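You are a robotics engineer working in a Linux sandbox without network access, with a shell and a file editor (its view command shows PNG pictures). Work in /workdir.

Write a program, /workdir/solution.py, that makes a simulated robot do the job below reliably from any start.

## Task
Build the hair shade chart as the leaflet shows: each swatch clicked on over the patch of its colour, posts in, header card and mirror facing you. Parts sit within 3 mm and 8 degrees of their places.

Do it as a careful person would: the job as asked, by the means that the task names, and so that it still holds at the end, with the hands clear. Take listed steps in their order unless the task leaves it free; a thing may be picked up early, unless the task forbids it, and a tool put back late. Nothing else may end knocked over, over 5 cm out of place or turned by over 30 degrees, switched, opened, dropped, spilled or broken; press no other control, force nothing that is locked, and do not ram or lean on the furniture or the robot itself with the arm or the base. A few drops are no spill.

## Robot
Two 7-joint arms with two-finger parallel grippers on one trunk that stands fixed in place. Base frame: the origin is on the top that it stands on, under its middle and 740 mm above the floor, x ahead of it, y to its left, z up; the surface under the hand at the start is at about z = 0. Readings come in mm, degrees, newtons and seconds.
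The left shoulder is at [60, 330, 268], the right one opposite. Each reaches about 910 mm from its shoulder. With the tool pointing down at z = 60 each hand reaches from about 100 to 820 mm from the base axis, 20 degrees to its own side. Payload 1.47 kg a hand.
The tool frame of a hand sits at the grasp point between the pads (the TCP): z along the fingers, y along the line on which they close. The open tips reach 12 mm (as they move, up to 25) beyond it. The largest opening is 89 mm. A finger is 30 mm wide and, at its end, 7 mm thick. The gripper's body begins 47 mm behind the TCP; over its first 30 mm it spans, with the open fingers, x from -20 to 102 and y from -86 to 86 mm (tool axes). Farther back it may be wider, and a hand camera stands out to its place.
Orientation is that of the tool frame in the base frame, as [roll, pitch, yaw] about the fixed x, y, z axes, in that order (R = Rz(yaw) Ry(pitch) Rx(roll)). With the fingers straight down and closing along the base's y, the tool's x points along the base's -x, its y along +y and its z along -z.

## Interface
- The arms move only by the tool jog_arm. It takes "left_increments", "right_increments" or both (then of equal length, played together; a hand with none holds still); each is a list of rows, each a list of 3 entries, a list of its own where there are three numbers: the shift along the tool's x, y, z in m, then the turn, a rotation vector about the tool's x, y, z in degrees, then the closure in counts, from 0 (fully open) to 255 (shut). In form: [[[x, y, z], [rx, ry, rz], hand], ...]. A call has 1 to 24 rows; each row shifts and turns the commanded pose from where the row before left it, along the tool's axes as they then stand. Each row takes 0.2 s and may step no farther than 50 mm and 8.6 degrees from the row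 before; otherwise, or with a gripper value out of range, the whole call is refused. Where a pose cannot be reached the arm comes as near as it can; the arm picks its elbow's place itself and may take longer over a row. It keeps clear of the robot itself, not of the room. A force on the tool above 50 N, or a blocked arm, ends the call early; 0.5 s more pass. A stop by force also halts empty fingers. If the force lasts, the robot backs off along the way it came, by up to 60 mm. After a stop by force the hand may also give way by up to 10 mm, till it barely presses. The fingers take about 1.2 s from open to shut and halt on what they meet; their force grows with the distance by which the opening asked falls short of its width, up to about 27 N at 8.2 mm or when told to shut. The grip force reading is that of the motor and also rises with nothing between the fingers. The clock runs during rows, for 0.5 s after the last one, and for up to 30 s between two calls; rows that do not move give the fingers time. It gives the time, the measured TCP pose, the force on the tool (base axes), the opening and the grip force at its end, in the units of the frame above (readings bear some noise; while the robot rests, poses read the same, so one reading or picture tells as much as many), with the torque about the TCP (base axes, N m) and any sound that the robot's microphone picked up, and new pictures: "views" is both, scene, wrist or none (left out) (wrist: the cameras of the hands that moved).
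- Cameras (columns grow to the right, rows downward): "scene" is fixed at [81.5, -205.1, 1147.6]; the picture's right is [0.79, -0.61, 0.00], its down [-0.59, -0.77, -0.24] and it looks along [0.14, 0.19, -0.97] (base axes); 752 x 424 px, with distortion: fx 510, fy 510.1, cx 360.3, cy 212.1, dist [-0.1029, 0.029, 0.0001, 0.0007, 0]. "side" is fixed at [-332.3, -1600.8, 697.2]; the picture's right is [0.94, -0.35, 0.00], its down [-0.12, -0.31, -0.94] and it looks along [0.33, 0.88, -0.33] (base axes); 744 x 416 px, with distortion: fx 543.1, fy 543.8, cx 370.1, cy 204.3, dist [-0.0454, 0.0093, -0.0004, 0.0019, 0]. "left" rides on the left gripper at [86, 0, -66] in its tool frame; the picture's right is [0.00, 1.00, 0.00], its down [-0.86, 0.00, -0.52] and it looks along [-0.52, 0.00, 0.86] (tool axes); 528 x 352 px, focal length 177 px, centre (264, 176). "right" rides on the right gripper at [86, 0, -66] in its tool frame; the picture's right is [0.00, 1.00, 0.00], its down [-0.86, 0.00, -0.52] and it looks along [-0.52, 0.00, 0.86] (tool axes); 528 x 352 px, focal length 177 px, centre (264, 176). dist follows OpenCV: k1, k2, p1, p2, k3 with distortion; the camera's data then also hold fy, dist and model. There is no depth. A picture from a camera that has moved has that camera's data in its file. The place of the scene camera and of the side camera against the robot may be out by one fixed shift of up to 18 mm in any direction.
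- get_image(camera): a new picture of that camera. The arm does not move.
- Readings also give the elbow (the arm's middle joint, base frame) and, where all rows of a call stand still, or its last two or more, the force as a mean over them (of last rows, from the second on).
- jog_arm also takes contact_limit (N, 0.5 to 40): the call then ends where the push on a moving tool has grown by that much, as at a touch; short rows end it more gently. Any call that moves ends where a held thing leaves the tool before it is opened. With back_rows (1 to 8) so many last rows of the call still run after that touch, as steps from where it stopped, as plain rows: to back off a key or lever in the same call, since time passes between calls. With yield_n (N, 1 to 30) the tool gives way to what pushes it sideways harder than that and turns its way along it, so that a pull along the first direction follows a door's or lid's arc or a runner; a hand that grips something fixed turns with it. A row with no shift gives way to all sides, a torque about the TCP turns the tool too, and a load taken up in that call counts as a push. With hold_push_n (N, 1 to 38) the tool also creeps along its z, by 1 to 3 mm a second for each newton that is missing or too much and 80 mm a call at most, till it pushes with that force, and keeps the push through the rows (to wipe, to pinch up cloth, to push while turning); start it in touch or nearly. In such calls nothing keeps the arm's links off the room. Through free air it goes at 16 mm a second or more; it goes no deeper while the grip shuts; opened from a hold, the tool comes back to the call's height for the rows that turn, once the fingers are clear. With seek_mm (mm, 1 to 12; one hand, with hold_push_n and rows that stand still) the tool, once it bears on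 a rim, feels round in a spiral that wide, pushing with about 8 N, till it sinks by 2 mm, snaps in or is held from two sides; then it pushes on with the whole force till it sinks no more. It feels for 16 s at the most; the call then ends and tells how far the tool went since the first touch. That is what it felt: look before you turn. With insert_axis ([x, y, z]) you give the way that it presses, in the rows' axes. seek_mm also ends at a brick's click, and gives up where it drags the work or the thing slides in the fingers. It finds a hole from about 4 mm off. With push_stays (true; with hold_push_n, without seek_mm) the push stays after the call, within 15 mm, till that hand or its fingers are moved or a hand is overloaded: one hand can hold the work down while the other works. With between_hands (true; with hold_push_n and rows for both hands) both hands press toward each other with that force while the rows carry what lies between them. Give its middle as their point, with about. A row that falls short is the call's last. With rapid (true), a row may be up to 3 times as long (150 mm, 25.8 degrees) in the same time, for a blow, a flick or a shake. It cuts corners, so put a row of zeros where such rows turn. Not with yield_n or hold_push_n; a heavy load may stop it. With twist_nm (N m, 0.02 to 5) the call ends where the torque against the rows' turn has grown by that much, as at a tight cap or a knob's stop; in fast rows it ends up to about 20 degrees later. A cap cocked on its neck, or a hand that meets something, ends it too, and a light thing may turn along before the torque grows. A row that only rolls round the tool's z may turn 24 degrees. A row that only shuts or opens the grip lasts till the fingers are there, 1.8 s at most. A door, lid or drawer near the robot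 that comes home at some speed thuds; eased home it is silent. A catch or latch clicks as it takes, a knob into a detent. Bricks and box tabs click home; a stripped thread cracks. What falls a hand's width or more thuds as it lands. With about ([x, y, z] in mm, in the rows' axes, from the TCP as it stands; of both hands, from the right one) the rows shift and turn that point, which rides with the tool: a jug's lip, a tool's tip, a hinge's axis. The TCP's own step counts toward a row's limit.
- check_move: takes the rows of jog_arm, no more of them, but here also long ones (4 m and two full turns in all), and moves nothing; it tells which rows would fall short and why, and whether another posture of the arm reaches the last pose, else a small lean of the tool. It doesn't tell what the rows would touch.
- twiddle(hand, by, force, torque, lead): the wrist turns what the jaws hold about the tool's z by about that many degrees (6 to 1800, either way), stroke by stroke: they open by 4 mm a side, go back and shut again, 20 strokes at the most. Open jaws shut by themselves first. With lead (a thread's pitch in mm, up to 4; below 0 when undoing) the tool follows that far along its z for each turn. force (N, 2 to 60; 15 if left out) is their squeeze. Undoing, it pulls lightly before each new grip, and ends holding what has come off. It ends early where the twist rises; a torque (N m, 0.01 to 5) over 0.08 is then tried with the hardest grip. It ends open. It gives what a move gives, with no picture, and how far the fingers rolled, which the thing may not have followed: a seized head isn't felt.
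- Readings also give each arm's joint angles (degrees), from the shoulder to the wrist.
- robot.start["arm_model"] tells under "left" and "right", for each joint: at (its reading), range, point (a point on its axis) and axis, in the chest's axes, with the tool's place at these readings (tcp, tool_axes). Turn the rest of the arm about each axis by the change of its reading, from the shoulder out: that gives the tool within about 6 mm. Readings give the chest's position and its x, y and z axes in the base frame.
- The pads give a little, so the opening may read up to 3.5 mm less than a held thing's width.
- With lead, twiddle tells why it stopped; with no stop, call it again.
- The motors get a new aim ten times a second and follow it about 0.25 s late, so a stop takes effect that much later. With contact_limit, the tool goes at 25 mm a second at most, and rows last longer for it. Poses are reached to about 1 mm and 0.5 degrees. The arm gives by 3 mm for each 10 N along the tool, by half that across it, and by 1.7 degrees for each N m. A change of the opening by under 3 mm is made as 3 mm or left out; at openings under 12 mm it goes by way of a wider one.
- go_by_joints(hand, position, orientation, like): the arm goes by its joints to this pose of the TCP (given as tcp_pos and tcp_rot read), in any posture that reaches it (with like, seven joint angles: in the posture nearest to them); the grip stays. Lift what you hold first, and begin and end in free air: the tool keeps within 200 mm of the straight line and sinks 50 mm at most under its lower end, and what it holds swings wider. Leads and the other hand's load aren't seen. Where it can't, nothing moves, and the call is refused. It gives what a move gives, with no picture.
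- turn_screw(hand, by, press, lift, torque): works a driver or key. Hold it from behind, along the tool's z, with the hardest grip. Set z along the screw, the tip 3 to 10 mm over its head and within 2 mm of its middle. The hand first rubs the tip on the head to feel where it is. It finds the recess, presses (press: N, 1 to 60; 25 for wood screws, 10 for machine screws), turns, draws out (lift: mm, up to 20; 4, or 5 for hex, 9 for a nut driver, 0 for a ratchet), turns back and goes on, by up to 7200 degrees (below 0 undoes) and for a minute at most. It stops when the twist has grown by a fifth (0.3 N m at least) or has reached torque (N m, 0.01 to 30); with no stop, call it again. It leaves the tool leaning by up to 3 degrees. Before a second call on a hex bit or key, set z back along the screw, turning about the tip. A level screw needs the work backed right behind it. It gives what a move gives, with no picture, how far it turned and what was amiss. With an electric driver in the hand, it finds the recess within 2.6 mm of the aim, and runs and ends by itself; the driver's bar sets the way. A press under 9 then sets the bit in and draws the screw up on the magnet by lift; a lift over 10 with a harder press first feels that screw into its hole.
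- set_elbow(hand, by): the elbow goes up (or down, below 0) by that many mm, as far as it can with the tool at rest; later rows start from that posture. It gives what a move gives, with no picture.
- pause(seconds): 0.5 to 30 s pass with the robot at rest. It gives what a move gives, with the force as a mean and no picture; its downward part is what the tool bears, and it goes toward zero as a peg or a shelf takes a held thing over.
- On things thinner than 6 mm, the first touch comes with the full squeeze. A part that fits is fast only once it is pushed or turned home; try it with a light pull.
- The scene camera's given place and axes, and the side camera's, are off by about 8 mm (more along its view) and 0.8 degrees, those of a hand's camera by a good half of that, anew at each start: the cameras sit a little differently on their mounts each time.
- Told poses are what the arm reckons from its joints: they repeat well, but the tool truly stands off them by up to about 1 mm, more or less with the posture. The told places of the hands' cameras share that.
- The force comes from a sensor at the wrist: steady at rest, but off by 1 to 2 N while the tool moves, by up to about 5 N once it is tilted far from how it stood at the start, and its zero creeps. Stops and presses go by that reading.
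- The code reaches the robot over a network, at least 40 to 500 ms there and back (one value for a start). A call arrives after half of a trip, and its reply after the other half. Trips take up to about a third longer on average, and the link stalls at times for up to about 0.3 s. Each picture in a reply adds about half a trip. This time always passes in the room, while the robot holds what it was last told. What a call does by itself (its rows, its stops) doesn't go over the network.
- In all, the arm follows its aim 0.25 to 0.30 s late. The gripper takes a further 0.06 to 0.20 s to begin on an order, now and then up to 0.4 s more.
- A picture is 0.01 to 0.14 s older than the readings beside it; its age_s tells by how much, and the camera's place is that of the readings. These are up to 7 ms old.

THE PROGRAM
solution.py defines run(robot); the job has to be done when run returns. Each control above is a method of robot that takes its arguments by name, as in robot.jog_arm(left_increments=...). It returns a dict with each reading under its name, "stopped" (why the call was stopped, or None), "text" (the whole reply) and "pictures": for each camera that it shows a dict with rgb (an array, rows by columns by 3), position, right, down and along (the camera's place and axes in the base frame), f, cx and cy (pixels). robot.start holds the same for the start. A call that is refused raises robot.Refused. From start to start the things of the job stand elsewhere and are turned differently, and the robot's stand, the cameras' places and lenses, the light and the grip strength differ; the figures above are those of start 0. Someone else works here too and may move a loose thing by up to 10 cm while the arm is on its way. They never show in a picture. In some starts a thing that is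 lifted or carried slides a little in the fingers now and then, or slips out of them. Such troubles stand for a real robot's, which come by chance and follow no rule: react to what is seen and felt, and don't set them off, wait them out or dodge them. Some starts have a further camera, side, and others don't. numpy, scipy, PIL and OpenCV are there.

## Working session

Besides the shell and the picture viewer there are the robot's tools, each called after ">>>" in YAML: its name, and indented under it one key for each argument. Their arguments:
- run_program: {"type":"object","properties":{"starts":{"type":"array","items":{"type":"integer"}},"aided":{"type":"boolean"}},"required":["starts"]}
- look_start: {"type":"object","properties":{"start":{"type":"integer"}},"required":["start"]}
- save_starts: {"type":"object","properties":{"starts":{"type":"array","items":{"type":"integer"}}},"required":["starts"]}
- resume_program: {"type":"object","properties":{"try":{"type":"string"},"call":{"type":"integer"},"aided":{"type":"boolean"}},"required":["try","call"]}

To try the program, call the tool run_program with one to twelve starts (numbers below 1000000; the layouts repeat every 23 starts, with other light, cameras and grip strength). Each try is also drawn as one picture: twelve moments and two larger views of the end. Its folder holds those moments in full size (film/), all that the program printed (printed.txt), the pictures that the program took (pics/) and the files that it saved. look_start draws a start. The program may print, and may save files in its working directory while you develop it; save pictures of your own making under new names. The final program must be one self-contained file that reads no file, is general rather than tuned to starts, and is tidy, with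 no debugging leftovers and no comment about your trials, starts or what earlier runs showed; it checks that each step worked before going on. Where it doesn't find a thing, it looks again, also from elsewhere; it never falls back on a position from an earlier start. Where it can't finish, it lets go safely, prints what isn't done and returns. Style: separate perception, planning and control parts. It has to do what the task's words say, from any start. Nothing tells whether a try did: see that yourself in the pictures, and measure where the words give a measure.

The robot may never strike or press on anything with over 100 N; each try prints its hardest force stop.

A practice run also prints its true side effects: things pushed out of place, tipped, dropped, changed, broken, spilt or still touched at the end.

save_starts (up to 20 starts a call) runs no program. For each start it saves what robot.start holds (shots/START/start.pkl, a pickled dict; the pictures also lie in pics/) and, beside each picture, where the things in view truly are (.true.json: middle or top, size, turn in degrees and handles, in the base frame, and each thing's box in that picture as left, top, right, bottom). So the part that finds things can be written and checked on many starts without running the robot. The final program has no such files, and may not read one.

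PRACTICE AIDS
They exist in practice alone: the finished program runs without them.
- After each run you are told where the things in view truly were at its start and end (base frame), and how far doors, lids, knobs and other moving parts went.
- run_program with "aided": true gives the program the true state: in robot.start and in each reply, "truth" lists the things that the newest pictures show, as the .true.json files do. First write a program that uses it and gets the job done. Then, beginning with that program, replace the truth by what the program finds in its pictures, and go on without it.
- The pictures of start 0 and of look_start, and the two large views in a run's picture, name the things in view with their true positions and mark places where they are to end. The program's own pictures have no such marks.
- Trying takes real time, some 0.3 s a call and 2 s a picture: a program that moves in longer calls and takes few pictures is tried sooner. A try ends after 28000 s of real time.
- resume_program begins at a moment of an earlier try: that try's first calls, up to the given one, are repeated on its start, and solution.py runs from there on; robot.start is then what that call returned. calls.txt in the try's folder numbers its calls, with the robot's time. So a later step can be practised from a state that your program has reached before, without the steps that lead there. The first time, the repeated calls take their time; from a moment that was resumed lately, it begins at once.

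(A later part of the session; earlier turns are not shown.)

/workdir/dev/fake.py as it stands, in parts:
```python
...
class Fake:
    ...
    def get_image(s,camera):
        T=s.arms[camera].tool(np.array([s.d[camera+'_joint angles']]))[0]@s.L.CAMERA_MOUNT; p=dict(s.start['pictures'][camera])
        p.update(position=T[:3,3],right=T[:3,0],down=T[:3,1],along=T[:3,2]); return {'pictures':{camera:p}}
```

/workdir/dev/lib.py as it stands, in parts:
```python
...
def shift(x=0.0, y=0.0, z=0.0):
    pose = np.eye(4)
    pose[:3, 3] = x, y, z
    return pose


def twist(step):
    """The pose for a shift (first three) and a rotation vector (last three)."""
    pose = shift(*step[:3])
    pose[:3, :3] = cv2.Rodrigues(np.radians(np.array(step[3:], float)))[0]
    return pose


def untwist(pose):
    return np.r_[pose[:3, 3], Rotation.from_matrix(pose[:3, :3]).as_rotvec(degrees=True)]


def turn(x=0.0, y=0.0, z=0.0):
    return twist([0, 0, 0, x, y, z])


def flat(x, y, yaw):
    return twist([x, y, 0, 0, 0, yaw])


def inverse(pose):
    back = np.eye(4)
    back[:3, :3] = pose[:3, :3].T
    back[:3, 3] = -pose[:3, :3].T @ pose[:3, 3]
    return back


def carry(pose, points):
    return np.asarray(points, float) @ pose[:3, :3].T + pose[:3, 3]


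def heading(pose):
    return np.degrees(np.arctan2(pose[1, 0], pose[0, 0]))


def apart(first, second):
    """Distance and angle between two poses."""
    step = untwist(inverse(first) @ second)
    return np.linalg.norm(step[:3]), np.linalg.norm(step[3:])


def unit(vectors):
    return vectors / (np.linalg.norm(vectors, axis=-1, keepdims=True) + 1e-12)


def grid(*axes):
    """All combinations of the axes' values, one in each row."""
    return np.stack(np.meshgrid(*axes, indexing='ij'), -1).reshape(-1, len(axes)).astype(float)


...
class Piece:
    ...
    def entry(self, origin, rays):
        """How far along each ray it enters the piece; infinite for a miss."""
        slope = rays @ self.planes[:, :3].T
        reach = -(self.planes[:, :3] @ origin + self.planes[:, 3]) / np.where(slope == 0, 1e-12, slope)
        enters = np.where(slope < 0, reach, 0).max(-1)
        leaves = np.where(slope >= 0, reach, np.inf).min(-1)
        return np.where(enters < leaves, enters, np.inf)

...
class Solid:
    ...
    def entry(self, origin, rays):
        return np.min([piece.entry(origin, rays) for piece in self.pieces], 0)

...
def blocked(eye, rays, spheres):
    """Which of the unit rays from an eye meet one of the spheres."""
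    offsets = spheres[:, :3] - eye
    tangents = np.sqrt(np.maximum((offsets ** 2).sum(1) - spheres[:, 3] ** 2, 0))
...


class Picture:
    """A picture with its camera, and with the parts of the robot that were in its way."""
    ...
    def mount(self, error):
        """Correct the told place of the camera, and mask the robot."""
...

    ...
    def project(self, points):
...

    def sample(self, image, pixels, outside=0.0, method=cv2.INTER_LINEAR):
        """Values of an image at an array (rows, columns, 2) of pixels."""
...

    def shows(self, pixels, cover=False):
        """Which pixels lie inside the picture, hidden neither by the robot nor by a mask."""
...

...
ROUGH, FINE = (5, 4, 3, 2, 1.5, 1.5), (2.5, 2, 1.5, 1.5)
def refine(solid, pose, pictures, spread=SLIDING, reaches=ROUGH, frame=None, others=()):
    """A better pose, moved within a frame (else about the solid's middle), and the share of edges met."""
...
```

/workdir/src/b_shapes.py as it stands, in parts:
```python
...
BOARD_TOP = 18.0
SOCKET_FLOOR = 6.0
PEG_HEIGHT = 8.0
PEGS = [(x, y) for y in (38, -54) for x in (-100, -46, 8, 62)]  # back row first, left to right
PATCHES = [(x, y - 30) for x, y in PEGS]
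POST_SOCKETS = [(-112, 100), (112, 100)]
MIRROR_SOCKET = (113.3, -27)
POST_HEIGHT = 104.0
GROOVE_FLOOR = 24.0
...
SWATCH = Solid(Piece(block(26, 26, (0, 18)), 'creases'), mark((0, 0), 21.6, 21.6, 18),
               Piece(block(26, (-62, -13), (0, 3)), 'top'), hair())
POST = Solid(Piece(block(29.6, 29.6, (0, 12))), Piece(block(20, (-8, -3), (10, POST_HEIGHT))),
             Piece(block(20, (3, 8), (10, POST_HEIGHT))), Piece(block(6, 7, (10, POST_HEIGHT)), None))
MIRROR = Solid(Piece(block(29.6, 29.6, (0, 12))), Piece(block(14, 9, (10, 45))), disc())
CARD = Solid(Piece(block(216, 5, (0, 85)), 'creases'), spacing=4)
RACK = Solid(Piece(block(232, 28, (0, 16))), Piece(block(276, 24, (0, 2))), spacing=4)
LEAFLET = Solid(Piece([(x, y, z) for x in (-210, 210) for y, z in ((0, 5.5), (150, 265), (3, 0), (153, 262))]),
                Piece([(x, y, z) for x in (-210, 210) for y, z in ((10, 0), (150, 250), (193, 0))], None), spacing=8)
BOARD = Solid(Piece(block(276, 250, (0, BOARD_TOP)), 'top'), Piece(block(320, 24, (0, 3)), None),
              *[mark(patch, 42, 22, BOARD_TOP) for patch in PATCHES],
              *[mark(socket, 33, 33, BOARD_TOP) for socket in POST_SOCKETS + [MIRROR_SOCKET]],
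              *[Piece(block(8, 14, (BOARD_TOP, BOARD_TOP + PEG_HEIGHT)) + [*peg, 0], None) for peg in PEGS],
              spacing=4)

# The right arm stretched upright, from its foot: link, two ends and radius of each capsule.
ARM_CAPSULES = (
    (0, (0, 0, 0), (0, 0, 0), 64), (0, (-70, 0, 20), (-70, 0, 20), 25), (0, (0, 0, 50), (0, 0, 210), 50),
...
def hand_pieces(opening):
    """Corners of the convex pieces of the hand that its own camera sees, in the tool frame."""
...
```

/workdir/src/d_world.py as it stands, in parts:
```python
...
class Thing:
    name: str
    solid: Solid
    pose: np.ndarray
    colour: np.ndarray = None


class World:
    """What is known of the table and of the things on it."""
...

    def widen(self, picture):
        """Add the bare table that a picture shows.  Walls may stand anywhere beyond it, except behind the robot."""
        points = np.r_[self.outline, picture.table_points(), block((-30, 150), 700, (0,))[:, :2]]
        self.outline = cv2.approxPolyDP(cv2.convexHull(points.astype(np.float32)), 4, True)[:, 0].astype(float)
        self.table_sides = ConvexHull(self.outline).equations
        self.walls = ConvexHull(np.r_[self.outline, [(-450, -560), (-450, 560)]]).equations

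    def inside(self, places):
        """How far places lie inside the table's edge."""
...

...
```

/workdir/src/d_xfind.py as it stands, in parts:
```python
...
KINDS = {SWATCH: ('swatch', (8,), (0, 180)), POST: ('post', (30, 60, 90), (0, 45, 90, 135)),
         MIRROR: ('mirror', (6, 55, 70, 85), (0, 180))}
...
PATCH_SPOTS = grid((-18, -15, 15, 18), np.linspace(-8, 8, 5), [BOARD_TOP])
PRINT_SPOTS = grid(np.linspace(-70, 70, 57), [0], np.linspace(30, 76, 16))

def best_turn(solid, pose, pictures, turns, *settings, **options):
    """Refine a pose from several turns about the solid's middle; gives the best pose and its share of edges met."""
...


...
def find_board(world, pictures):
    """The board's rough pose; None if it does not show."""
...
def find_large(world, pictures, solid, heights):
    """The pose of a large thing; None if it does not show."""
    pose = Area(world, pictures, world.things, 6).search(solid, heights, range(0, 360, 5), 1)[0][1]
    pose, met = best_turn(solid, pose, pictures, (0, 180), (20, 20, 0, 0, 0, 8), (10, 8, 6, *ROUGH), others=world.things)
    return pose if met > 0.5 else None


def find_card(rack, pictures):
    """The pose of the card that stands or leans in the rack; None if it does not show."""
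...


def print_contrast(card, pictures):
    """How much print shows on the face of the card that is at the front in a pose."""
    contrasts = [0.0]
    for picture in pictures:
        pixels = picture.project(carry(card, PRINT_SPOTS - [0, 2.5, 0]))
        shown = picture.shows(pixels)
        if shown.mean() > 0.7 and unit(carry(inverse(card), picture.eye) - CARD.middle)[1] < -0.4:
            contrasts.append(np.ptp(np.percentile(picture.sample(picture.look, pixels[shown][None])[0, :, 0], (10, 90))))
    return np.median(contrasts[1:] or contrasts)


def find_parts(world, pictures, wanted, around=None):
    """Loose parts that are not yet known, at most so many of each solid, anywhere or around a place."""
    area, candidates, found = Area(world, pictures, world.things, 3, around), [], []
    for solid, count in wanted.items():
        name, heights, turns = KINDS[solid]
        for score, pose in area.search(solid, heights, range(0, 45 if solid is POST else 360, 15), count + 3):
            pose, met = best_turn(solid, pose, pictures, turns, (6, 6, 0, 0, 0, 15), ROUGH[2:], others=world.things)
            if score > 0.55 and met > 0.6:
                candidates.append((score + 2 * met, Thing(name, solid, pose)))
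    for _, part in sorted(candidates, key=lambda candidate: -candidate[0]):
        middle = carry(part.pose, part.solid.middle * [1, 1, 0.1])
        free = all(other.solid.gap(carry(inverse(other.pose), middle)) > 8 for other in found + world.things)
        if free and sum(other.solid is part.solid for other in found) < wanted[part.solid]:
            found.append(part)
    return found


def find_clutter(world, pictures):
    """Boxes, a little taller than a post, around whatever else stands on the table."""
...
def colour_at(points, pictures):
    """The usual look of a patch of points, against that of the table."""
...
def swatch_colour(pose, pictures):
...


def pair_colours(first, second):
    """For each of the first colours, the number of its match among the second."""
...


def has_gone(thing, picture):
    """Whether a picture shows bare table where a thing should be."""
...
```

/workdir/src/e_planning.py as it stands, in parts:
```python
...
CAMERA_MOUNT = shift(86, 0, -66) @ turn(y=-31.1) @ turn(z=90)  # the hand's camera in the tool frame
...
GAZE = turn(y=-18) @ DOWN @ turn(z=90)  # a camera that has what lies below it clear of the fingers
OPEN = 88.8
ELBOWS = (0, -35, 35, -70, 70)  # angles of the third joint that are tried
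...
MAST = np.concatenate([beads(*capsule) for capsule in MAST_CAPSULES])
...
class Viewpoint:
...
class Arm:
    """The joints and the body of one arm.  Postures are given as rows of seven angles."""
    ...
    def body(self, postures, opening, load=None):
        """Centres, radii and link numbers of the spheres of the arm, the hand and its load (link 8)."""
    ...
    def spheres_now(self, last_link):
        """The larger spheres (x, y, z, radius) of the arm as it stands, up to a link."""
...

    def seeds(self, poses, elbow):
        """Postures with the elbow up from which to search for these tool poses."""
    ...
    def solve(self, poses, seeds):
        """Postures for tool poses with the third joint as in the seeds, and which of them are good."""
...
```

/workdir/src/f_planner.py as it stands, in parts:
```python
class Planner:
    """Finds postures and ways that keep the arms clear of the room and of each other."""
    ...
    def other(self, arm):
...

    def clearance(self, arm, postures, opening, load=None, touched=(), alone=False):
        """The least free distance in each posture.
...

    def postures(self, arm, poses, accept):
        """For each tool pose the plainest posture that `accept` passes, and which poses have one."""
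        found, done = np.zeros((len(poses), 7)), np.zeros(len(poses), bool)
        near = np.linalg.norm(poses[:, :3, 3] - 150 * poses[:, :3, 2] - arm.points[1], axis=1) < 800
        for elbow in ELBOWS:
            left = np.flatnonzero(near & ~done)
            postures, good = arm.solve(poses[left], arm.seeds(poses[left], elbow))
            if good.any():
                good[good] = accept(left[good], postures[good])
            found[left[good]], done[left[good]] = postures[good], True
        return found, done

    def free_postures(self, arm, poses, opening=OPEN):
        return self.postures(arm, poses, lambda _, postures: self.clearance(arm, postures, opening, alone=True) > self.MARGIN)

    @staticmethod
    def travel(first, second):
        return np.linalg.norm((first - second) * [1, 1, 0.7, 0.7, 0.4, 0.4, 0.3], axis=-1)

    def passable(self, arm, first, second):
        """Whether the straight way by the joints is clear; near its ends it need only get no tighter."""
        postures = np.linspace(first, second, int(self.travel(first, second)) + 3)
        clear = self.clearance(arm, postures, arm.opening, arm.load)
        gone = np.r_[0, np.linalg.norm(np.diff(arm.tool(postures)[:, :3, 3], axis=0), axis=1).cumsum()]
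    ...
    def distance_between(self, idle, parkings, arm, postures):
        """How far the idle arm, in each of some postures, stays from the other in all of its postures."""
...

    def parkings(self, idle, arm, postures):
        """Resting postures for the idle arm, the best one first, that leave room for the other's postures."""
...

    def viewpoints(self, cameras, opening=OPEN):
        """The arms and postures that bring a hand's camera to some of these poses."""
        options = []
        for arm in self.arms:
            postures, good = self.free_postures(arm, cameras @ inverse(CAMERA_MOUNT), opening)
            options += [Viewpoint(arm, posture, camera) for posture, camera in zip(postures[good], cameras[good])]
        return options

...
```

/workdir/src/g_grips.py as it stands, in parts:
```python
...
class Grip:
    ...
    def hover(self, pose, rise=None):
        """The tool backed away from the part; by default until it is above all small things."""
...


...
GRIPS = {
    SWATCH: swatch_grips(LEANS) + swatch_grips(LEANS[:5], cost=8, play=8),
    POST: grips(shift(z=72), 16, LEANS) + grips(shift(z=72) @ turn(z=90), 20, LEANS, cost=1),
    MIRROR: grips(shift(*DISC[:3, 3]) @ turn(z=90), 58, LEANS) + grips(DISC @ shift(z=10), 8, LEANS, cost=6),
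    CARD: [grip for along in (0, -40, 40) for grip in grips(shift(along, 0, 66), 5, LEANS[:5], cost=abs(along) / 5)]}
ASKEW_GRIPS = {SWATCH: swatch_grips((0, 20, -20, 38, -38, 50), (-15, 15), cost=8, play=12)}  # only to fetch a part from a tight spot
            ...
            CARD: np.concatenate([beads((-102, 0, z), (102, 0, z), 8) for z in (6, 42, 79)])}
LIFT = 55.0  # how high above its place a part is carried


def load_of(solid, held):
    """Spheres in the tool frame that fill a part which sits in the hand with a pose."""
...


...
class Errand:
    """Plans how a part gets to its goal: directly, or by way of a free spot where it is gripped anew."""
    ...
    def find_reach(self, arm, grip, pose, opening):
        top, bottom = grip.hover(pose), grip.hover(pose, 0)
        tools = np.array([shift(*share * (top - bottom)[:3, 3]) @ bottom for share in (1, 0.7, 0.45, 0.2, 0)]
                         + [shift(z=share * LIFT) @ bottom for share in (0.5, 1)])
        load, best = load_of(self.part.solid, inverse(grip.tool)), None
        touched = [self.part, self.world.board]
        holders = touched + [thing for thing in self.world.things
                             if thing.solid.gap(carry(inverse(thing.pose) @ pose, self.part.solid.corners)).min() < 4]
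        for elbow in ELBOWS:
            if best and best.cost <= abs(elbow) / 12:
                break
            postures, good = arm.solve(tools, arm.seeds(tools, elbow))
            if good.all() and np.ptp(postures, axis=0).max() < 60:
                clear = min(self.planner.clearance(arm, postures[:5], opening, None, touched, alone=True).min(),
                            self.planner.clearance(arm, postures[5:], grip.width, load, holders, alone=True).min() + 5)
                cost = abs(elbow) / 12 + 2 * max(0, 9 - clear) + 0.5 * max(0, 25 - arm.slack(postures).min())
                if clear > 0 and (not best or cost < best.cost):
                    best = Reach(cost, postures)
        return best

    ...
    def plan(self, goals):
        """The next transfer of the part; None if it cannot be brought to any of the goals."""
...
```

```bash
cd /workdir; python3 - <<'E'
s=open('/workdir/src/d_xfind.py').read()
old=s[s.index("def print_contrast("):s.index("def find_parts(")]
new='''def print_evidence(card, pictures):
    """Above zero if the face of the card that is at the front in a pose shows print, below if it is blank."""
    contrasts = []
    for picture in pictures:
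        pixels = picture.project(carry(card, PRINT_SPOTS))
        shown = picture.shows(pixels)
        if shown.mean() > 0.7 and unit(carry(inverse(card), picture.eye) - CARD.middle)[1] < -0.4:
            contrasts.append(np.ptp(np.percentile(picture.sample(picture.look, pixels[shown][None])[0, :, 0], (10, 90))))
    return np.median(contrasts) - 0.3 if contrasts else 0.0


'''
s=s.replace(old,new).replace("np.linspace(-70, 70, 57), [0],","np.linspace(-70, 70, 57), [-2.5],")
s=s.replace('''    return pose if met > 0.5 else None


def print_ev''','''    return max((pose, pose @ turn(z=180)), key=lambda pose: print_evidence(pose, pictures)) if met > 0.5 else None


def print_ev''')
s+='''

def board_offset(world, pictures, others):
    """What turns a pose as some pictures show it into the pose that it has against the known board."""
    board = world.board.pose
    seen, _ = refine(BOARD, board, pictures, (1.5, 1.5, 0.3, 0.1, 0.1, 0.3), ROUGH[2:], board, others)
    return board @ inverse(seen)


def fit_in_hand(part, tool, pictures, others):
    """The pose of a held part and the share of edges met.  It counts as slid only if that fits clearly better."""
    pads = tool @ shift(z=15)
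    firm = refine(part.solid, part.pose, pictures, (1, 0.5, 0.15, 0.3, 0.3, 0.5), ROUGH[1:], pads, others)
    slid = refine(part.solid, part.pose, pictures, (4, 0.5, 4, 0.5, 5, 1), (9, 7, *ROUGH), pads, others)
    return slid if slid[1] > firm[1] + 0.08 else firm
'''
open('/workdir/src/d_xfind.py','w').write(s)

s=open('/workdir/src/d_world.py').read()
s=s.replace('''    def widen(self''','''    def besides(self, *things):
        return [thing for thing in self.things if thing not in things]

    def hides(self, eye, points):
        """Which points lie behind a thing."""
        depths = [thing.solid.entry(carry(inverse(thing.pose), eye), (points - eye) @ thing.pose[:3, :3])
                  for thing in self.things if thing.solid.high[2] > 40 and thing.solid.radius > 70]
        return np.min(depths + [np.ones(len(points))], 0) < 0.9

    def widen(self''')
s=s.replace('''    colour: np.ndarray = None
''','''    colour: np.ndarray = None
    fitted: bool = False  # whether it sits in its place on the board
''')
open('/workdir/src/d_world.py','w').write(s)

s=open('/workdir/src/g_grips.py').read()
s=s.replace("LIFT = 55.0  # how high above its place a part is carried\n","LIFTS = {SWATCH: 52, POST: 52, MIRROR: 52, CARD: 105}  # how high above its place a part is carried\n")
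s=s.replace("[shift(z=share * LIFT) @ bottom for","[shift(z=share * LIFTS[self.part.solid]) @ bottom for")
open('/workdir/src/g_grips.py','w').write(s)

s=open('/workdir/src/f_planner.py').read()
s=s[:s.index("    def viewpoints(self")]+'''    def viewpoints(self, cameras, arms):
        """The postures that bring the camera of one of the arms to some of these poses."""
        options = []
        for arm in arms:
            postures, good = self.free_postures(arm, cameras @ inverse(CAMERA_MOUNT))
            options += [Viewpoint(arm, posture, camera) for posture, camera in zip(postures[good], cameras[good])]
        return options

    def high_viewpoints(self):
        """Views down on the table from above everything that stands on it."""
        places = grid(np.arange(-100, 800, 150), np.arange(-750, 751, 150))
        return self.viewpoints(np.array([flat(x, y, yaw) @ shift(z=420) @ GAZE for x, y in places[self.world.inside(places) > 60]
                                         for yaw in range(0, 360, 60)]), self.arms)

    def viewpoints_on(self, points, arms, distances, slants):
        """Views from all round that show most of some points, a little above the picture's middle."""
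        cameras = [shift(*points.mean(0)) @ turn(z=yaw) @ turn(y=-slant) @ shift(z=distance) @ GAZE
                   for yaw, distance, slant in grid(range(0, 360, 30), distances, slants)]
        return [view for view in self.viewpoints(np.array(cameras), arms) if self.in_sight(view, points).mean() > 0.7]

    def in_sight(self, view, points):
        """Which points a viewpoint will show, clear of the fingers, the robot's body and the large things."""
        seen = carry(inverse(view.camera), points)
        across, down = seen[:, :2].T / np.maximum(seen[:, 2], 1)
        centres, radii, links = view.arm.body(view.posture[None], OPEN)
        spheres = np.r_[np.c_[centres[0], radii][links < 7], self.other(view.arm).spheres_now(1), MAST]
        eye = view.camera[:3, 3]
        framed = (np.abs(across) < 1.4) & (down > -0.92) & (down < 0.12)
        return framed & ~blocked(eye, unit(points - eye), spheres) & ~self.world.hides(eye, points)
'''
s=s.replace('''    def free_postures(self, arm, poses, opening=OPEN):
        return self.postures(arm, poses, lambda _, postures: self.clearance(arm, postures, opening, alone=True) > self.MARGIN)

''','')
old=s[s.index("    def postures(self"):s.index("    @staticmethod")]
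s=s.replace(old,'''    def free_postures(self, arm, poses):
        """For each pose of the open hand the plainest posture in free air, and which poses have one."""
        found, done = np.zeros((len(poses), 7)), np.zeros(len(poses), bool)
        near = np.linalg.norm(poses[:, :3, 3] - 150 * poses[:, :3, 2] - arm.points[1], axis=1) < 800
        for elbow in ELBOWS:
            left = np.flatnonzero(near & ~done)
            postures, good = arm.solve(poses[left], arm.seeds(poses[left], elbow))
            if good.any():
                good[good] = self.clearance(arm, postures[good], OPEN, alone=True) > self.MARGIN
            found[left[good]], done[left[good]] = postures[good], True
        return found, done

''')
open('/workdir/src/f_planner.py','w').write(s)
E
cat > src/h_control.py <<'E'


# =============================================================================
# Control
# =============================================================================


class Trouble(Exception):
    """A step did not work out; what it was after may be tried again."""


class Hand:
    """Moves one arm and reads its sensors."""

    WIDTHS, COUNTS = (0, 4.8, 15.6, 26.4, 36.4, 54.4, 71.6, OPEN), (255, 240, 210, 180, 150, 100, 50, 0)

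    def __init__(self, rig, arm):
        self.rig, self.arm, self.side = rig, arm, arm.side
        self.closure = 0
        self.camera_error = np.eye(4)
        self.aim = self.pose  # the pose that the arm was last told

    def reading(self, name):
        return np.array(self.rig.reply[f'{self.side}_{name}'], float)

    @property
    def pose(self):
        pose = shift(*self.reading('tcp_pos'))
        pose[:3, :3] = Rotation.from_euler('xyz', self.reading('tcp_rot'), degrees=True).as_matrix()
        return pose

    def go(self, posture):
        """Go straight by the joints."""
        goal = self.arm.tool(posture[None])[0]
        angles = Rotation.from_matrix(goal[:3, :3]).as_euler('xyz', degrees=True)
        reply = self.rig.call('go_by_joints', hand=self.side, position=goal[:3, 3].tolist(),
                              orientation=angles.tolist(), like=posture.tolist())
        self.aim = self.pose if reply['stopped'] else goal
        if reply['stopped']:
            raise Trouble(f'the {self.side} arm was stopped on its way')

    def jog(self, steps, **options):
        """Play rows of jog_arm, each given as a shift and a rotation vector."""
        rows = [[(step[:3] / 1000).tolist(), step[3:].tolist(), self.closure] for step in steps]
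        return self.rig.call('jog_arm', **{f'{self.side}_increments': rows}, **options)

    def feel(self, goal, stride=30.0, **options):
        """Go straight towards a pose; tells whether the hand got there without being stopped."""
        step = untwist(inverse(self.aim) @ goal)
        count = int(max(np.linalg.norm(step[:3]) / stride, np.linalg.norm(step[3:]) / 6)) + 1
        poses = [twist(step * done / count) for done in range(count + 1)]
        steps = [untwist(inverse(before) @ after) for before, after in zip(poses, poses[1:])]
        for first in range(0, count, 24):
            if self.jog(steps[first:first + 24], **options)['stopped']:
                self.aim = self.pose
                return False
        arrived = apart(self.pose, goal)[0] < 5
        self.aim = goal if arrived else self.pose
        return arrived

    def move(self, goal, stride=30.0, **options):
        if not self.feel(goal, stride, **options):
            raise Trouble(f'the {self.side} hand was stopped')

    def press(self, force, **options):
        """Push straight down; gives the reply."""
        reply = self.jog(np.zeros((8, 6)), hold_push_n=force, insert_axis=(-self.aim[2, :3]).tolist(), **options)
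        self.aim = self.pose
        return reply

    def set_opening(self, width):
        closure = int(np.interp(width, self.WIDTHS, self.COUNTS))
        if closure != self.closure:
            self.closure = closure
            self.jog(np.zeros((1, 6)))

    def picture(self):
        shot = self.rig.robot.get_image(camera=self.side)['pictures'][self.side]
        return self.rig.picture(shot, self)


class Rig:
    """The robot: both hands, and the planner that keeps them clear."""

    def __init__(self, robot, world):
        self.robot, self.reply = robot, robot.start
        arms = [Arm(side, robot.start) for side in ('left', 'right')]
        self.hands = {arm: Hand(self, arm) for arm in arms}
        self.planner = Planner(world, arms)
        self.take(robot.start)

    def take(self, reply):
        self.reply = reply
        for arm, hand in self.hands.items():
            arm.posture, arm.opening = hand.reading('joint angles'), float(hand.reading('gripper_width'))
        return reply

    def call(self, name, **arguments):
        try:
            return self.take(getattr(self.robot, name)(**arguments))
        except self.robot.Refused as refusal:
            raise Trouble(f'{name} was refused: {refusal}') from None

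    def picture(self, shot, hand=None):
        """Make a picture from a shot of a hand's camera, or of a fixed one."""
        spheres = [arm.spheres_now(6 if other is hand else 7) for arm, other in self.hands.items()]
        pieces = [carry(other.pose, corners) for arm, other in self.hands.items() for corners in hand_pieces(arm.opening)]
        return Picture(shot, hand and hand.side, np.concatenate([MAST, *spheres]), pieces,
                       hand.camera_error if hand else np.eye(4))

    def travel(self, arm, posture):
        """Bring an arm to a posture by a clear way; tells whether there was one."""
        route = self.planner.route(arm, posture)
        for stop in route or ():
            self.hands[arm].go(stop)
        return route is not None

    def make_room(self, arm, postures, room):
        """Park the other arm if it is near the way through some postures."""
        idle, stops = self.planner.other(arm), [arm.posture, *postures]
        way = np.concatenate([np.linspace(*ends, 5) for ends in zip(stops, stops[1:])])
        if idle.load is None and self.planner.distance_between(idle, idle.posture[None], arm, way)[0] < room:
            any(self.travel(idle, parking) for parking in self.planner.parkings(idle, arm, way)[:4])

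    def bring(self, arm, posture, room=60):
        """Bring an arm to a posture, parking the other as needed."""
        for room in (room, np.inf):
            self.make_room(arm, [posture], room)
            if self.travel(arm, posture):
                return
        raise Trouble(f'there is no clear way for the {arm.side} arm')
E
cat > src/i_lookout.py <<'E'


class Lookout:
    """Moves the hands' cameras about and keeps the world up to date."""

    def __init__(self, rig, world):
        self.rig, self.planner, self.world = rig, rig.planner, world

    def visit(self, view):
        """A picture from a viewpoint; None if it cannot be reached."""
        hand = self.rig.hands[view.arm]
        try:
            hand.set_opening(OPEN)
            self.rig.bring(view.arm, view.posture, room=120)
        except Trouble:
            return None
        return hand.picture()

    def scan(self, spots=None):
        """Pictures from on high until each spot, by default of the whole table, has been seen from two places."""
        if spots is None:
            spots = grid(np.arange(-150, 900, 35), np.arange(-850, 851, 35), [0])
            spots = spots[cdist(spots, [arm.foot for arm in self.planner.arms]).min(1) < 780]

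        def near(eye):
            return np.linalg.norm(spots[:, :2] - eye[:2], axis=1) < 430

        def gain(view):
            seen = sum((shown * (1 + (np.linalg.norm(eye - view.camera[:3, 3]) < 140)) for eye, shown in covered), 0)
            return (sights[view] * wanted * np.maximum(2 - seen, 0)).sum() - self.planner.travel(view.posture, view.arm.posture) / 20

        sights = {view: self.planner.in_sight(view, spots) & near(view.camera[:3, 3]) for view in self.planner.high_viewpoints()}
        pictures, covered = [], []
        while sights and len(pictures) < 14:
            wanted = self.world.inside(spots) > 10
            view = max(sights, key=gain)
            if gain(view) < 15:
                break
            del sights[view]
            picture = self.visit(view)
            if picture:
                self.world.widen(picture)
                pictures.append(picture)
                covered.append((picture.eye, picture.shows(picture.project(spots)) & near(picture.eye)))
        return pictures

    def look_at(self, points, count, arms=None, distances=(230, 300), slants=(15, 35)):
        """Pictures of some points from directions that differ as much as they can."""
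        def merit(view):
            novelty = min([apart(view.camera, picture.pose)[1] for picture in pictures] + [120])
            return novelty - self.planner.travel(view.posture, view.arm.posture) / 4 - view.camera[2, 3] / 10

        views, pictures = self.planner.viewpoints_on(points, arms or self.planner.arms, distances, slants), []
        for _ in range(count + 3):
            if views and len(pictures) < count:
                view = max(views, key=merit)
                views.remove(view)
                pictures += filter(None, [self.visit(view)])
        return pictures

    def calibrate(self, pictures):
        """Find how each camera sits on its hand, and correct the pictures and the board's pose."""
        board, steps = self.world.board, []
        for hand in self.rig.hands.values():
            own = [picture for picture in pictures if picture.side == hand.side]
            error, pose, met = calibrate(board.pose, own)
            if met > 0.7:
                hand.camera_error = error
                steps.append(untwist(inverse(board.pose) @ pose))
                for picture in own:
                    picture.mount(error)
        if steps:
            board.pose = board.pose @ twist(np.mean(steps, 0))

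    def find_furniture(self, pictures):
        """Start the world anew with the board, the leaflet, and the rack with the card."""
        world = self.world
        pose = find_board(world, pictures)
        if pose is None:
            raise Trouble('the board was not found')
        world.board = Thing('board', BOARD, pose)
        world.things = [world.board]
        self.calibrate(pictures)
        for name, solid, heights in (('leaflet', LEAFLET, (20, 100)), ('rack', RACK, (8,))):
            pose = find_large(world, pictures, solid, heights)
            if pose is None:
                raise Trouble(f'the {name} was not found')
            world.things.append(Thing(name, solid, pose))
        pose = find_card(pose, pictures)
        if pose is None:
            raise Trouble('the header card was not found')
        world.things.append(Thing('header card', CARD, pose))

    def survey(self):
        """Find everything on the table; gives the pictures that were taken."""
        world, start = self.world, self.rig.robot.start['pictures']
        pictures = [self.rig.picture(start[hand.side], hand) for hand in self.rig.hands.values()]
        for picture in pictures + [self.rig.picture(start['scene'])]:
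            world.widen(picture)
        for hand in self.rig.hands.values():
            hand.move(shift(z=max(0, world.TALLEST + 40 - hand.pose[2, 3])) @ hand.pose)
        for attempts_left in (2, 1, 0):
            pictures += self.scan()
            try:
                self.find_furniture(pictures)
            except Trouble:
                if attempts_left:
                    continue
                raise
            parts = find_parts(world, pictures, PART_COUNTS)
            if len(parts) == sum(PART_COUNTS.values()):
                break
        world.things += parts
        world.things += find_clutter(world, pictures)
        world.floor = 0
        spots = carry(world.board.pose, [(*patch, BOARD_TOP) for patch in PATCHES + POST_SOCKETS])
        for arm in self.planner.arms:
            pictures += self.look_at(spots, 3, [arm])
        self.calibrate(pictures)
        for part in parts:
            part.pose = refine(part.solid, part.pose, pictures, reaches=FINE, others=world.besides(part))[0]
            part.colour = swatch_colour(part.pose, pictures)
        return pictures

    def search(self, lost):
        """Find loose parts again, first around where they were last."""
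        world = self.world
        world.things, world.floor = world.besides(*lost), POST_HEIGHT
        try:
            for part in lost:
                around = part.pose[:3, 3] * [1, 1, 0]
                pictures = self.look_at(around + grid((-70, 0, 70), (-70, 0, 70), [10]), 3, distances=(280, 350))
                found = find_parts(world, pictures, {part.solid: 1}, around)
                if not found:
                    pictures += self.scan()
                    found = find_parts(world, pictures, {part.solid: 1})
                if not found:
                    raise Trouble(f'the {part.name} was not found again')
                part.pose, part.fitted = found[0].pose, False
                world.things.append(part)
        finally:
            world.floor = 0

    def confirm(self, part, picture):
        """Check in a close picture that a part and its neighbours are still where they were, else find them."""
        others = self.world.besides(part)
        lost = [thing for thing in others if thing.solid in KINDS and not thing.fitted and has_gone(thing, picture)]
        if part.solid is CARD:
            pose, met = refine(CARD, part.pose, [picture], (2, 1, 0, 2, 0, 0.5), FINE, part.pose, others)
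        else:
            pose, met = best_turn(part.solid, part.pose, [picture], (0, 90) if part.solid is POST else (0,), others=others)
            lost += [part] * bool(met < 0.55)
        if lost:
            self.search(lost)
            return False
        distance, angle = apart(pose, part.pose)
        part.pose = pose
        return distance < 6 and angle < 8
E
cat > src/j_job.py <<'E'


class Fitter:
    """Picks parts up and fits them to the board."""

    TOUCH = 5.0  # the force in N that counts as meeting something

    def __init__(self, rig, world, lookout):
        self.rig, self.planner, self.world, self.lookout = rig, rig.planner, world, lookout
        self.hand = self.part = self.grip = None  # what is being carried
        self.held = None  # the part's pose in the tool frame

    # ---- carrying

    def pick(self, part, transfer):
        """Take a part and lift it; tells whether it was where the plan has it."""
        hand, grip = self.rig.hands[transfer.arm], transfer.grip
        self.rig.make_room(hand.arm, [transfer.pick.postures[0], transfer.place.postures[-1]], 100)
        hand.set_opening(grip.opening)
        self.rig.bring(hand.arm, transfer.pick.postures[0])
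        if not self.lookout.confirm(part, hand.picture()):
            return False
        self.hand, self.part, self.grip = hand, part, grip
        hand.move(grip.hover(part.pose))
        hand.move(grip.hover(part.pose, 0), contact_limit=self.TOUCH)
        hand.set_opening(0)
        if abs(hand.arm.opening - grip.width) > 2.5:
            raise Trouble(f'the fingers did not close on the {part.name}')
        self.held = inverse(grip.tool)
        self.world.things.remove(part)
        hand.arm.load = load_of(part.solid, self.held)
        self.bring_part(shift(z=LIFTS[part.solid]) @ hand.aim @ self.held, stride=15)
        return True

    def check_hold(self):
        if abs(self.hand.arm.opening - self.grip.width) > 2.5:
            raise Trouble(f'the {self.part.name} slipped out')
        self.part.pose = self.hand.pose @ self.held

    def bring_part(self, pose, **options):
        """Move the held part straight to a pose; tells whether it got there untouched."""
        arrived = self.hand.feel(pose @ inverse(self.held), **options)
        self.check_hold()
        return arrived

    def sight(self, hand):
        """Measure with a hand's camera how the held part stands to the board."""
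        picture, tool = hand.picture(), self.hand.pose
        others = self.world.besides(self.world.board)
        pose, met = fit_in_hand(self.part, tool, [picture], [])
        if met < 0.4:
            raise Trouble(f'the {self.part.name} is not in the hand as expected')
        self.part.pose = pose
        self.part.pose = board_offset(self.world, [picture], others + [self.part]) @ pose
        self.held = inverse(tool) @ self.part.pose

    def let_go(self):
        """Open the fingers and back away from the part."""
        hand, part = self.hand, self.part
        hand.set_opening(self.grip.release)
        if part not in self.world.things:
            self.world.things.append(part)
        hand.arm.load = self.hand = None
        hand.move(shift(*(self.grip.hover(part.pose) - self.grip.hover(part.pose, 0))[:3, 3]) @ hand.aim)
        return hand

    # ---- fitting

    def set_down(self, goal):
        self.bring_part(shift(z=-2) @ goal, contact_limit=self.TOUCH)

    def click_on(self, goal):
        """Press a swatch onto its peg."""
        self.bring_part(shift(z=PEG_HEIGHT + 6) @ goal, contact_limit=self.TOUCH)
        self.sight(self.hand)
        self.bring_part(shift(z=PEG_HEIGHT + 1.5) @ goal)
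        reply = self.hand.press(24, seek_mm=4)
        self.check_hold()
        if 'snap' not in str(reply.get('heard')) and self.part.pose[2, 3] > goal[2, 3] + 1.5:
            raise Trouble(f'the {self.part.name} did not click on')

    def plug_in(self, goal):
        """Lower the foot of a post or of the mirror into its socket."""
        depth = BOARD_TOP - SOCKET_FLOOR
        for _ in range(4):
            self.bring_part(shift(z=depth + 5) @ goal, contact_limit=self.TOUCH)
            self.sight(self.hand)
            self.bring_part(shift(z=depth + 2) @ goal)
            self.bring_part(shift(z=-3) @ goal, stride=3, contact_limit=3)
            if self.part.pose[2, 3] < goal[2, 3] + 3:
                return
        raise Trouble(f'the {self.part.name} did not go into its socket')

    def watch_card(self, pose):
        """Bring the free hand to where its camera faces the card; gives that hand."""
        arm = self.planner.other(self.hand.arm)
        spots = carry(pose, grid((-108, 0, 108), [-3], (-40, 0, 60)))
        views = self.planner.viewpoints_on(spots, [arm], (230, 290, 350), (45, 60))
        facing = {view: abs(unit(carry(inverse(pose), view.camera[:3, 3]))[1]) for view in views}
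        for view in sorted(views, key=lambda view: -facing[view] + np.linalg.norm(view.camera[:3, 3] - pose[:3, 3]) / 1000):
            if facing[view] > 0.4 and self.planner.distance_between(arm, view.posture[None], self.hand.arm, self.hand.arm.posture[None])[0] > 30:
                self.rig.hands[arm].set_opening(OPEN)
                if self.rig.travel(arm, view.posture):
                    return self.rig.hands[arm]
        raise Trouble('no camera can be brought to face the header card')

    def slide_in(self, goal):
        """Lead the card into the grooves, one corner after the other, and lower it."""
        mouth = goal @ shift(z=POST_HEIGHT - GROOVE_FLOOR)

        def tipped(along, height, angle):
            return mouth @ shift(along - 108, 0, height) @ turn(y=-angle) @ shift(108)

        watcher = self.watch_card(tipped(0, 10, 0))
        for _ in range(4):
            self.bring_part(tipped(2.5, 10, 4), stride=10)
            self.sight(watcher)
            self.bring_part(tipped(2.5, 5, 4))
            self.sight(watcher)
            unloaded = self.hand.reading('wrist_torque')
            steps = [tipped(2.5, -4, 4), tipped(2.5, -9, 4), tipped(-3, -9, 4), tipped(-3, -9, 1.2), tipped(-3, -9, 0),
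                     *[mouth @ shift(z=-depth) for depth in (12, 25, 45, 65, 76)]]
            for step in steps:
                self.bring_part(step, stride=4, contact_limit=3)
                if np.linalg.norm(self.hand.reading('wrist_torque') - unloaded) > 0.15:
                    break
            else:
                self.bring_part(shift(z=-1) @ goal, stride=2, contact_limit=2)
                return
            self.bring_part(shift(z=mouth[2, 3] + 20 - self.part.pose[2, 3]) @ self.part.pose, stride=10)
        raise Trouble('the header card did not go into the grooves')

    def sits(self, part, goal, pictures):
        """Whether pictures show a part in its place."""
        others = self.world.besides(part, self.world.board)
        pose, met = refine(part.solid, goal, pictures, (2, 2, 0.2, 1, 1, 2), ROUGH[1:], goal, others)
        distance, angle = apart(board_offset(self.world, pictures, others + [part]) @ pose, goal)
        return met > 0.4 and distance < 2.5 and angle < 5

    def deliver(self, part, transfer, final):
        """Carry the held part to the goal of a transfer and leave it there."""
        self.rig.bring(transfer.arm, transfer.place.postures[-1])
        self.check_hold()
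        ways = {SWATCH: self.click_on, POST: self.plug_in, MIRROR: self.plug_in, CARD: self.slide_in}
        (ways[part.solid] if final else self.set_down)(transfer.goal)
        part.pose = transfer.goal
        hand = self.let_go()
        if final:
            part.fitted = part.solid is CARD or self.sits(part, transfer.goal, [hand.picture()])
            if not part.fitted:
                raise Trouble(f'the {part.name} does not sit in its place')

    def fit(self, part, goals):
        """Bring a part to one of its goal poses."""
        for _ in range(6):
            transfer = Errand(self.planner, part).plan(goals)
            if transfer is None:
                raise Trouble(f'no hand can bring the {part.name} to its place')
            if self.pick(part, transfer):
                self.deliver(part, transfer, any(transfer.goal is goal for goal in goals))
                if part.fitted:
                    return


# =============================================================================
# The job
# =============================================================================


def list_steps(world, pictures):
    """Each part with the poses in which it may end, in the leaflet's order."""
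    board = world.board.pose
    swatches, posts, cards, mirrors = ([thing for thing in world.things if thing.solid is solid]
                                       for solid in (SWATCH, POST, CARD, MIRROR))
    patches = np.array([colour_at(carry(board, PATCH_SPOTS + [*patch, 0]), pictures) for patch in PATCHES])
    pegs = pair_colours(np.array([swatch.colour for swatch in swatches]), patches)
    steps = []
    for peg, swatch in sorted(zip(pegs, swatches), key=lambda pair: pair[0]):
        swatch.name = f'swatch for patch {peg + 1}'
        steps.append((swatch, [board @ shift(*PEGS[peg], BOARD_TOP)]))
    posts.sort(key=lambda post: carry(inverse(board), post.pose[:3, 3])[0])
    steps += [(post, [board @ shift(*socket, SOCKET_FLOOR) @ turn(z=yaw) for yaw in (0, 180)])
              for post, socket in zip(posts, POST_SOCKETS)]
    steps += [(card, [board @ shift(0, POST_SOCKETS[0][1], SOCKET_FLOOR + GROOVE_FLOOR)]) for card in cards]
    return steps + [(mirror, [board @ shift(*MIRROR_SOCKET, SOCKET_FLOOR)]) for mirror in mirrors]


def run(robot):
    world = World()
    rig = Rig(robot, world)
    lookout = Lookout(rig, world)
    fitter = Fitter(rig, world, lookout)
    for part, goals in list_steps(world, lookout.survey()):
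        fitter.fit(part, goals)
E
python3 - <<'E'
s=open('/workdir/src/b_shapes.py').read()
s=s.replace("\n# The right arm stretched","PART_COUNTS = {SWATCH: len(PEGS), POST: len(POST_SOCKETS), MIRROR: 1}\n\n# The right arm stretched")
open('/workdir/src/b_shapes.py','w').write(s)
s=open('/workdir/src/e_planning.py').read()
open('/workdir/src/e_planning.py','w').write(s)
E
cat > dev/tail_log.py <<'E'


# ---------------------------------------------------------------- development log (not part of the final program)
import pickle, re, time, traceback
np.set_printoptions(suppress=True, precision=1, linewidth=220)
_LOG = open('log.txt', 'w'); _PICS = []; _N = [0]
def _note(*a): print(*a, file=_LOG, flush=True)
def _p(T): return f'{T[:3, 3]} h{heading(T):.1f} t{np.degrees(np.arccos(min(1, abs(T[2, 2])))):.1f}'
def _wrap(owner, name, after=None, before=None):
    f = getattr(owner, name) if not isinstance(owner, dict) else owner[name]
    def g(*a, **k):
        if before: before(*a, **k)
        r = f(*a, **k)
        if after: after(r, *a, **k)
        return r
    if isinstance(owner, dict): owner[name] = g
    else: setattr(owner, name, g)
def _call(r, rig, name, **k):
    _N[0] += 1
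    s = k.get('hand') or ('left' if 'left_increments' in k else 'right')
    extra = {a: v for a, v in r.items() if not re.match('truth|left joints|right joints|left_|right_|chest|clock|pictures|text|stopped', a)}
    opt = {a: v for a, v in k.items() if a in ('contact_limit', 'hold_push_n', 'seek_mm')}
    _note(f"  #{_N[0]} {r['clock']:.0f}s {name[:2]} {s[0]}", np.array(r[s + '_tcp_pos']), 'F', np.array(r[s + '_force']), 'T', np.array(r[s + '_wrist_torque']).round(2).tolist(), 'w', r[s + '_gripper_width'], opt or '',
          (np.array(r[s + '_joint angles']) - k['like']).round() if 'like' in k and np.abs(np.array(r[s + '_joint angles']) - k['like']).max() > 8 else '', (r['stopped'] or '')[:110], str(extra)[:250] if extra else '')
_wrap(Rig, 'call', _call)
def _pic(r, hand):
    _N[0] += 1; _note(f'  #{_N[0]} picture {len(_PICS) - 1} {hand.side}', r.eye)
_wrap(Hand, 'picture', _pic)
_wrap(Picture, '__init__', None, lambda self, *a: _PICS.append(a))
_wrap(Trouble, '__init__', None, lambda self, *a: _note('TROUBLE', *a))
_G = globals()
_wrap(_G, 'calibrate', lambda r, *a: _note('calib', untwist(r[0]).round(2).tolist(), _p(r[1]), round(r[2], 2)))
_wrap(_G, 'board_offset', lambda r, w, *a: _note('   board offset', untwist(inverse(w.board.pose) @ r @ w.board.pose)))
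_wrap(_G, 'fit_in_hand', lambda r, part, tool, *a: _note('   in hand', untwist(inverse(tool @ shift(z=15)) @ r[0] @ inverse(part.pose) @ tool @ shift(z=15)), round(r[1], 2)))
_wrap(_G, 'find_parts', lambda r, *a: _note('parts', [(t.name, _p(t.pose)) for t in r]))
_wrap(_G, 'find_clutter', lambda r, *a: _note('clutter', [(t.solid.low[:2], t.solid.high[:2]) for t in r]))
_DEPTH = [0]
def _ref(r, solid, pose, pictures, *a, **k):
    if len(pictures) <= 3 and solid is not BOARD and not _DEPTH[0]: _note('     fit', untwist(inverse(pose) @ r[0]), round(r[1], 2))
_wrap(_G, 'refine', _ref)
_wrap(_G, 'find_parts', lambda *a: _DEPTH.__setitem__(0, 0), lambda *a: _DEPTH.__setitem__(0, 1))
def _plan(r, e, goals):
    _note('PLAN', e.part.name, _p(e.part.pose), *(['NONE'] if r is None else [r.arm.side, 'grip', (GRIPS[e.part.solid] + ASKEW_GRIPS.get(e.part.solid, [])).index(r.grip), f'cost {r.cost:.1f} = g{r.grip.cost:.1f} p{r.pick.cost:.1f} q{r.place.cost:.1f} ->', _p(r.goal)]))
_wrap(Errand, 'plan', _plan)
_wrap(Lookout, 'search', None, lambda self, lost: _note('SEARCH', [t.name for t in lost]))
_wrap(Fitter, 'sits', lambda r, self, part, *a: _note('SITS', part.name, r))
_run = run
def run(robot):
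    t = time.process_time()
    try:
        _run(robot)
    except Exception:
        _note(traceback.format_exc()); print(traceback.format_exc()[-300:])
    finally:
        _note('cpu', time.process_time() - t)
        pickle.dump(_PICS, open('pictures.pkl', 'wb'))
E
dev/build.sh dev/tail_log.py; cd /tmp && python3 -c "
import sys; sys.path.insert(0,'/workdir'); import solution"
```

```text
(no output)
```

>>> run_program:
  starts: [0]

```text
start 0: the program ran to its end; ended at 263 s after 132 calls; force stops 0; side effects: none; picture: runs/012_start0/film.png
truly, at the start (base frame, mm): grooved post middle [225.0, -215.0, 52.0], turned -11.0 degrees; grooved post middle [461.0, -350.0, 52.0], turned -124.0 degrees; header card middle [465.0, 310.0, 47.0], turned -90.0 degrees; small mirror middle [589.0, -289.0, 47.0], turned 21.0 degrees; black hair swatch middle [472.0, -456.0, 9.0], turned -130.0 degrees; brown hair swatch middle [329.0, 352.0, 9.0], turned -166.0 degrees; gold hair swatch middle [441.0, -236.0, 9.0], turned 128.0 degrees; silver hair swatch middle [88.0, 68.0, 9.0], turned -16.0 degrees; purple hair swatch middle [266.0, -268.0, 9.0], turned 89.0 degrees; red hair swatch middle [70.0, 209.0, 9.0], turned 39.0 degrees; orange hair swatch middle [377.0, 209.0, 9.0], turned -136.0 degrees; pink hair swatch middle [300.0, -369.0, 9.0], turned 99.0 degrees; leaflet middle [652.0, 20.0, 133.0], turned -93.0 degrees; sealed tint gloves carton middle [680.0, -550.0, 45.0], turned -82.0 degrees
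truly, at the end (base frame, mm): grooved post middle [225.0, -215.0, 52.0], turned -11.0 degrees; grooved post middle [461.0, -350.0, 52.0], turned -124.0 degrees; header card middle [465.0, 310.0, 47.0], turned -90.0 degrees; small mirror middle [589.0, -289.0, 47.0], turned 21.0 degrees; black hair swatch middle [350.0, 90.0, 27.0], turned -90.0 degrees; brown hair swatch middle [350.0, 36.0, 27.0], turned -90.0 degrees; gold hair swatch middle [351.0, -18.0, 27.0], turned -90.0 degrees; silver hair swatch middle [351.0, -72.0, 27.0], turned -91.0 degrees; purple hair swatch middle [258.0, 90.0, 27.0], turned -90.0 degrees; red hair swatch middle [70.0, 209.0, 9.0], turned 39.0 degrees; orange hair swatch middle [377.0, 209.0, 9.0], turned -136.0 degrees; pink hair swatch middle [300.0, -369.0, 9.0], turned 99.0 degrees; leaflet middle [652.0, 20.0, 133.0], turned -93.0 degrees
     orientation=angles.tolist(), like=posture.tolist())
  File "solution.py", line 1586, in g
    r = f(*a, **k)
  File "solution.py", line 1192, in call
    raise Trouble(f'{name} was refused: {refusal}') from None
<run_path>.Trouble: go_by_joints was refused: it found no way there; nothing moved
```

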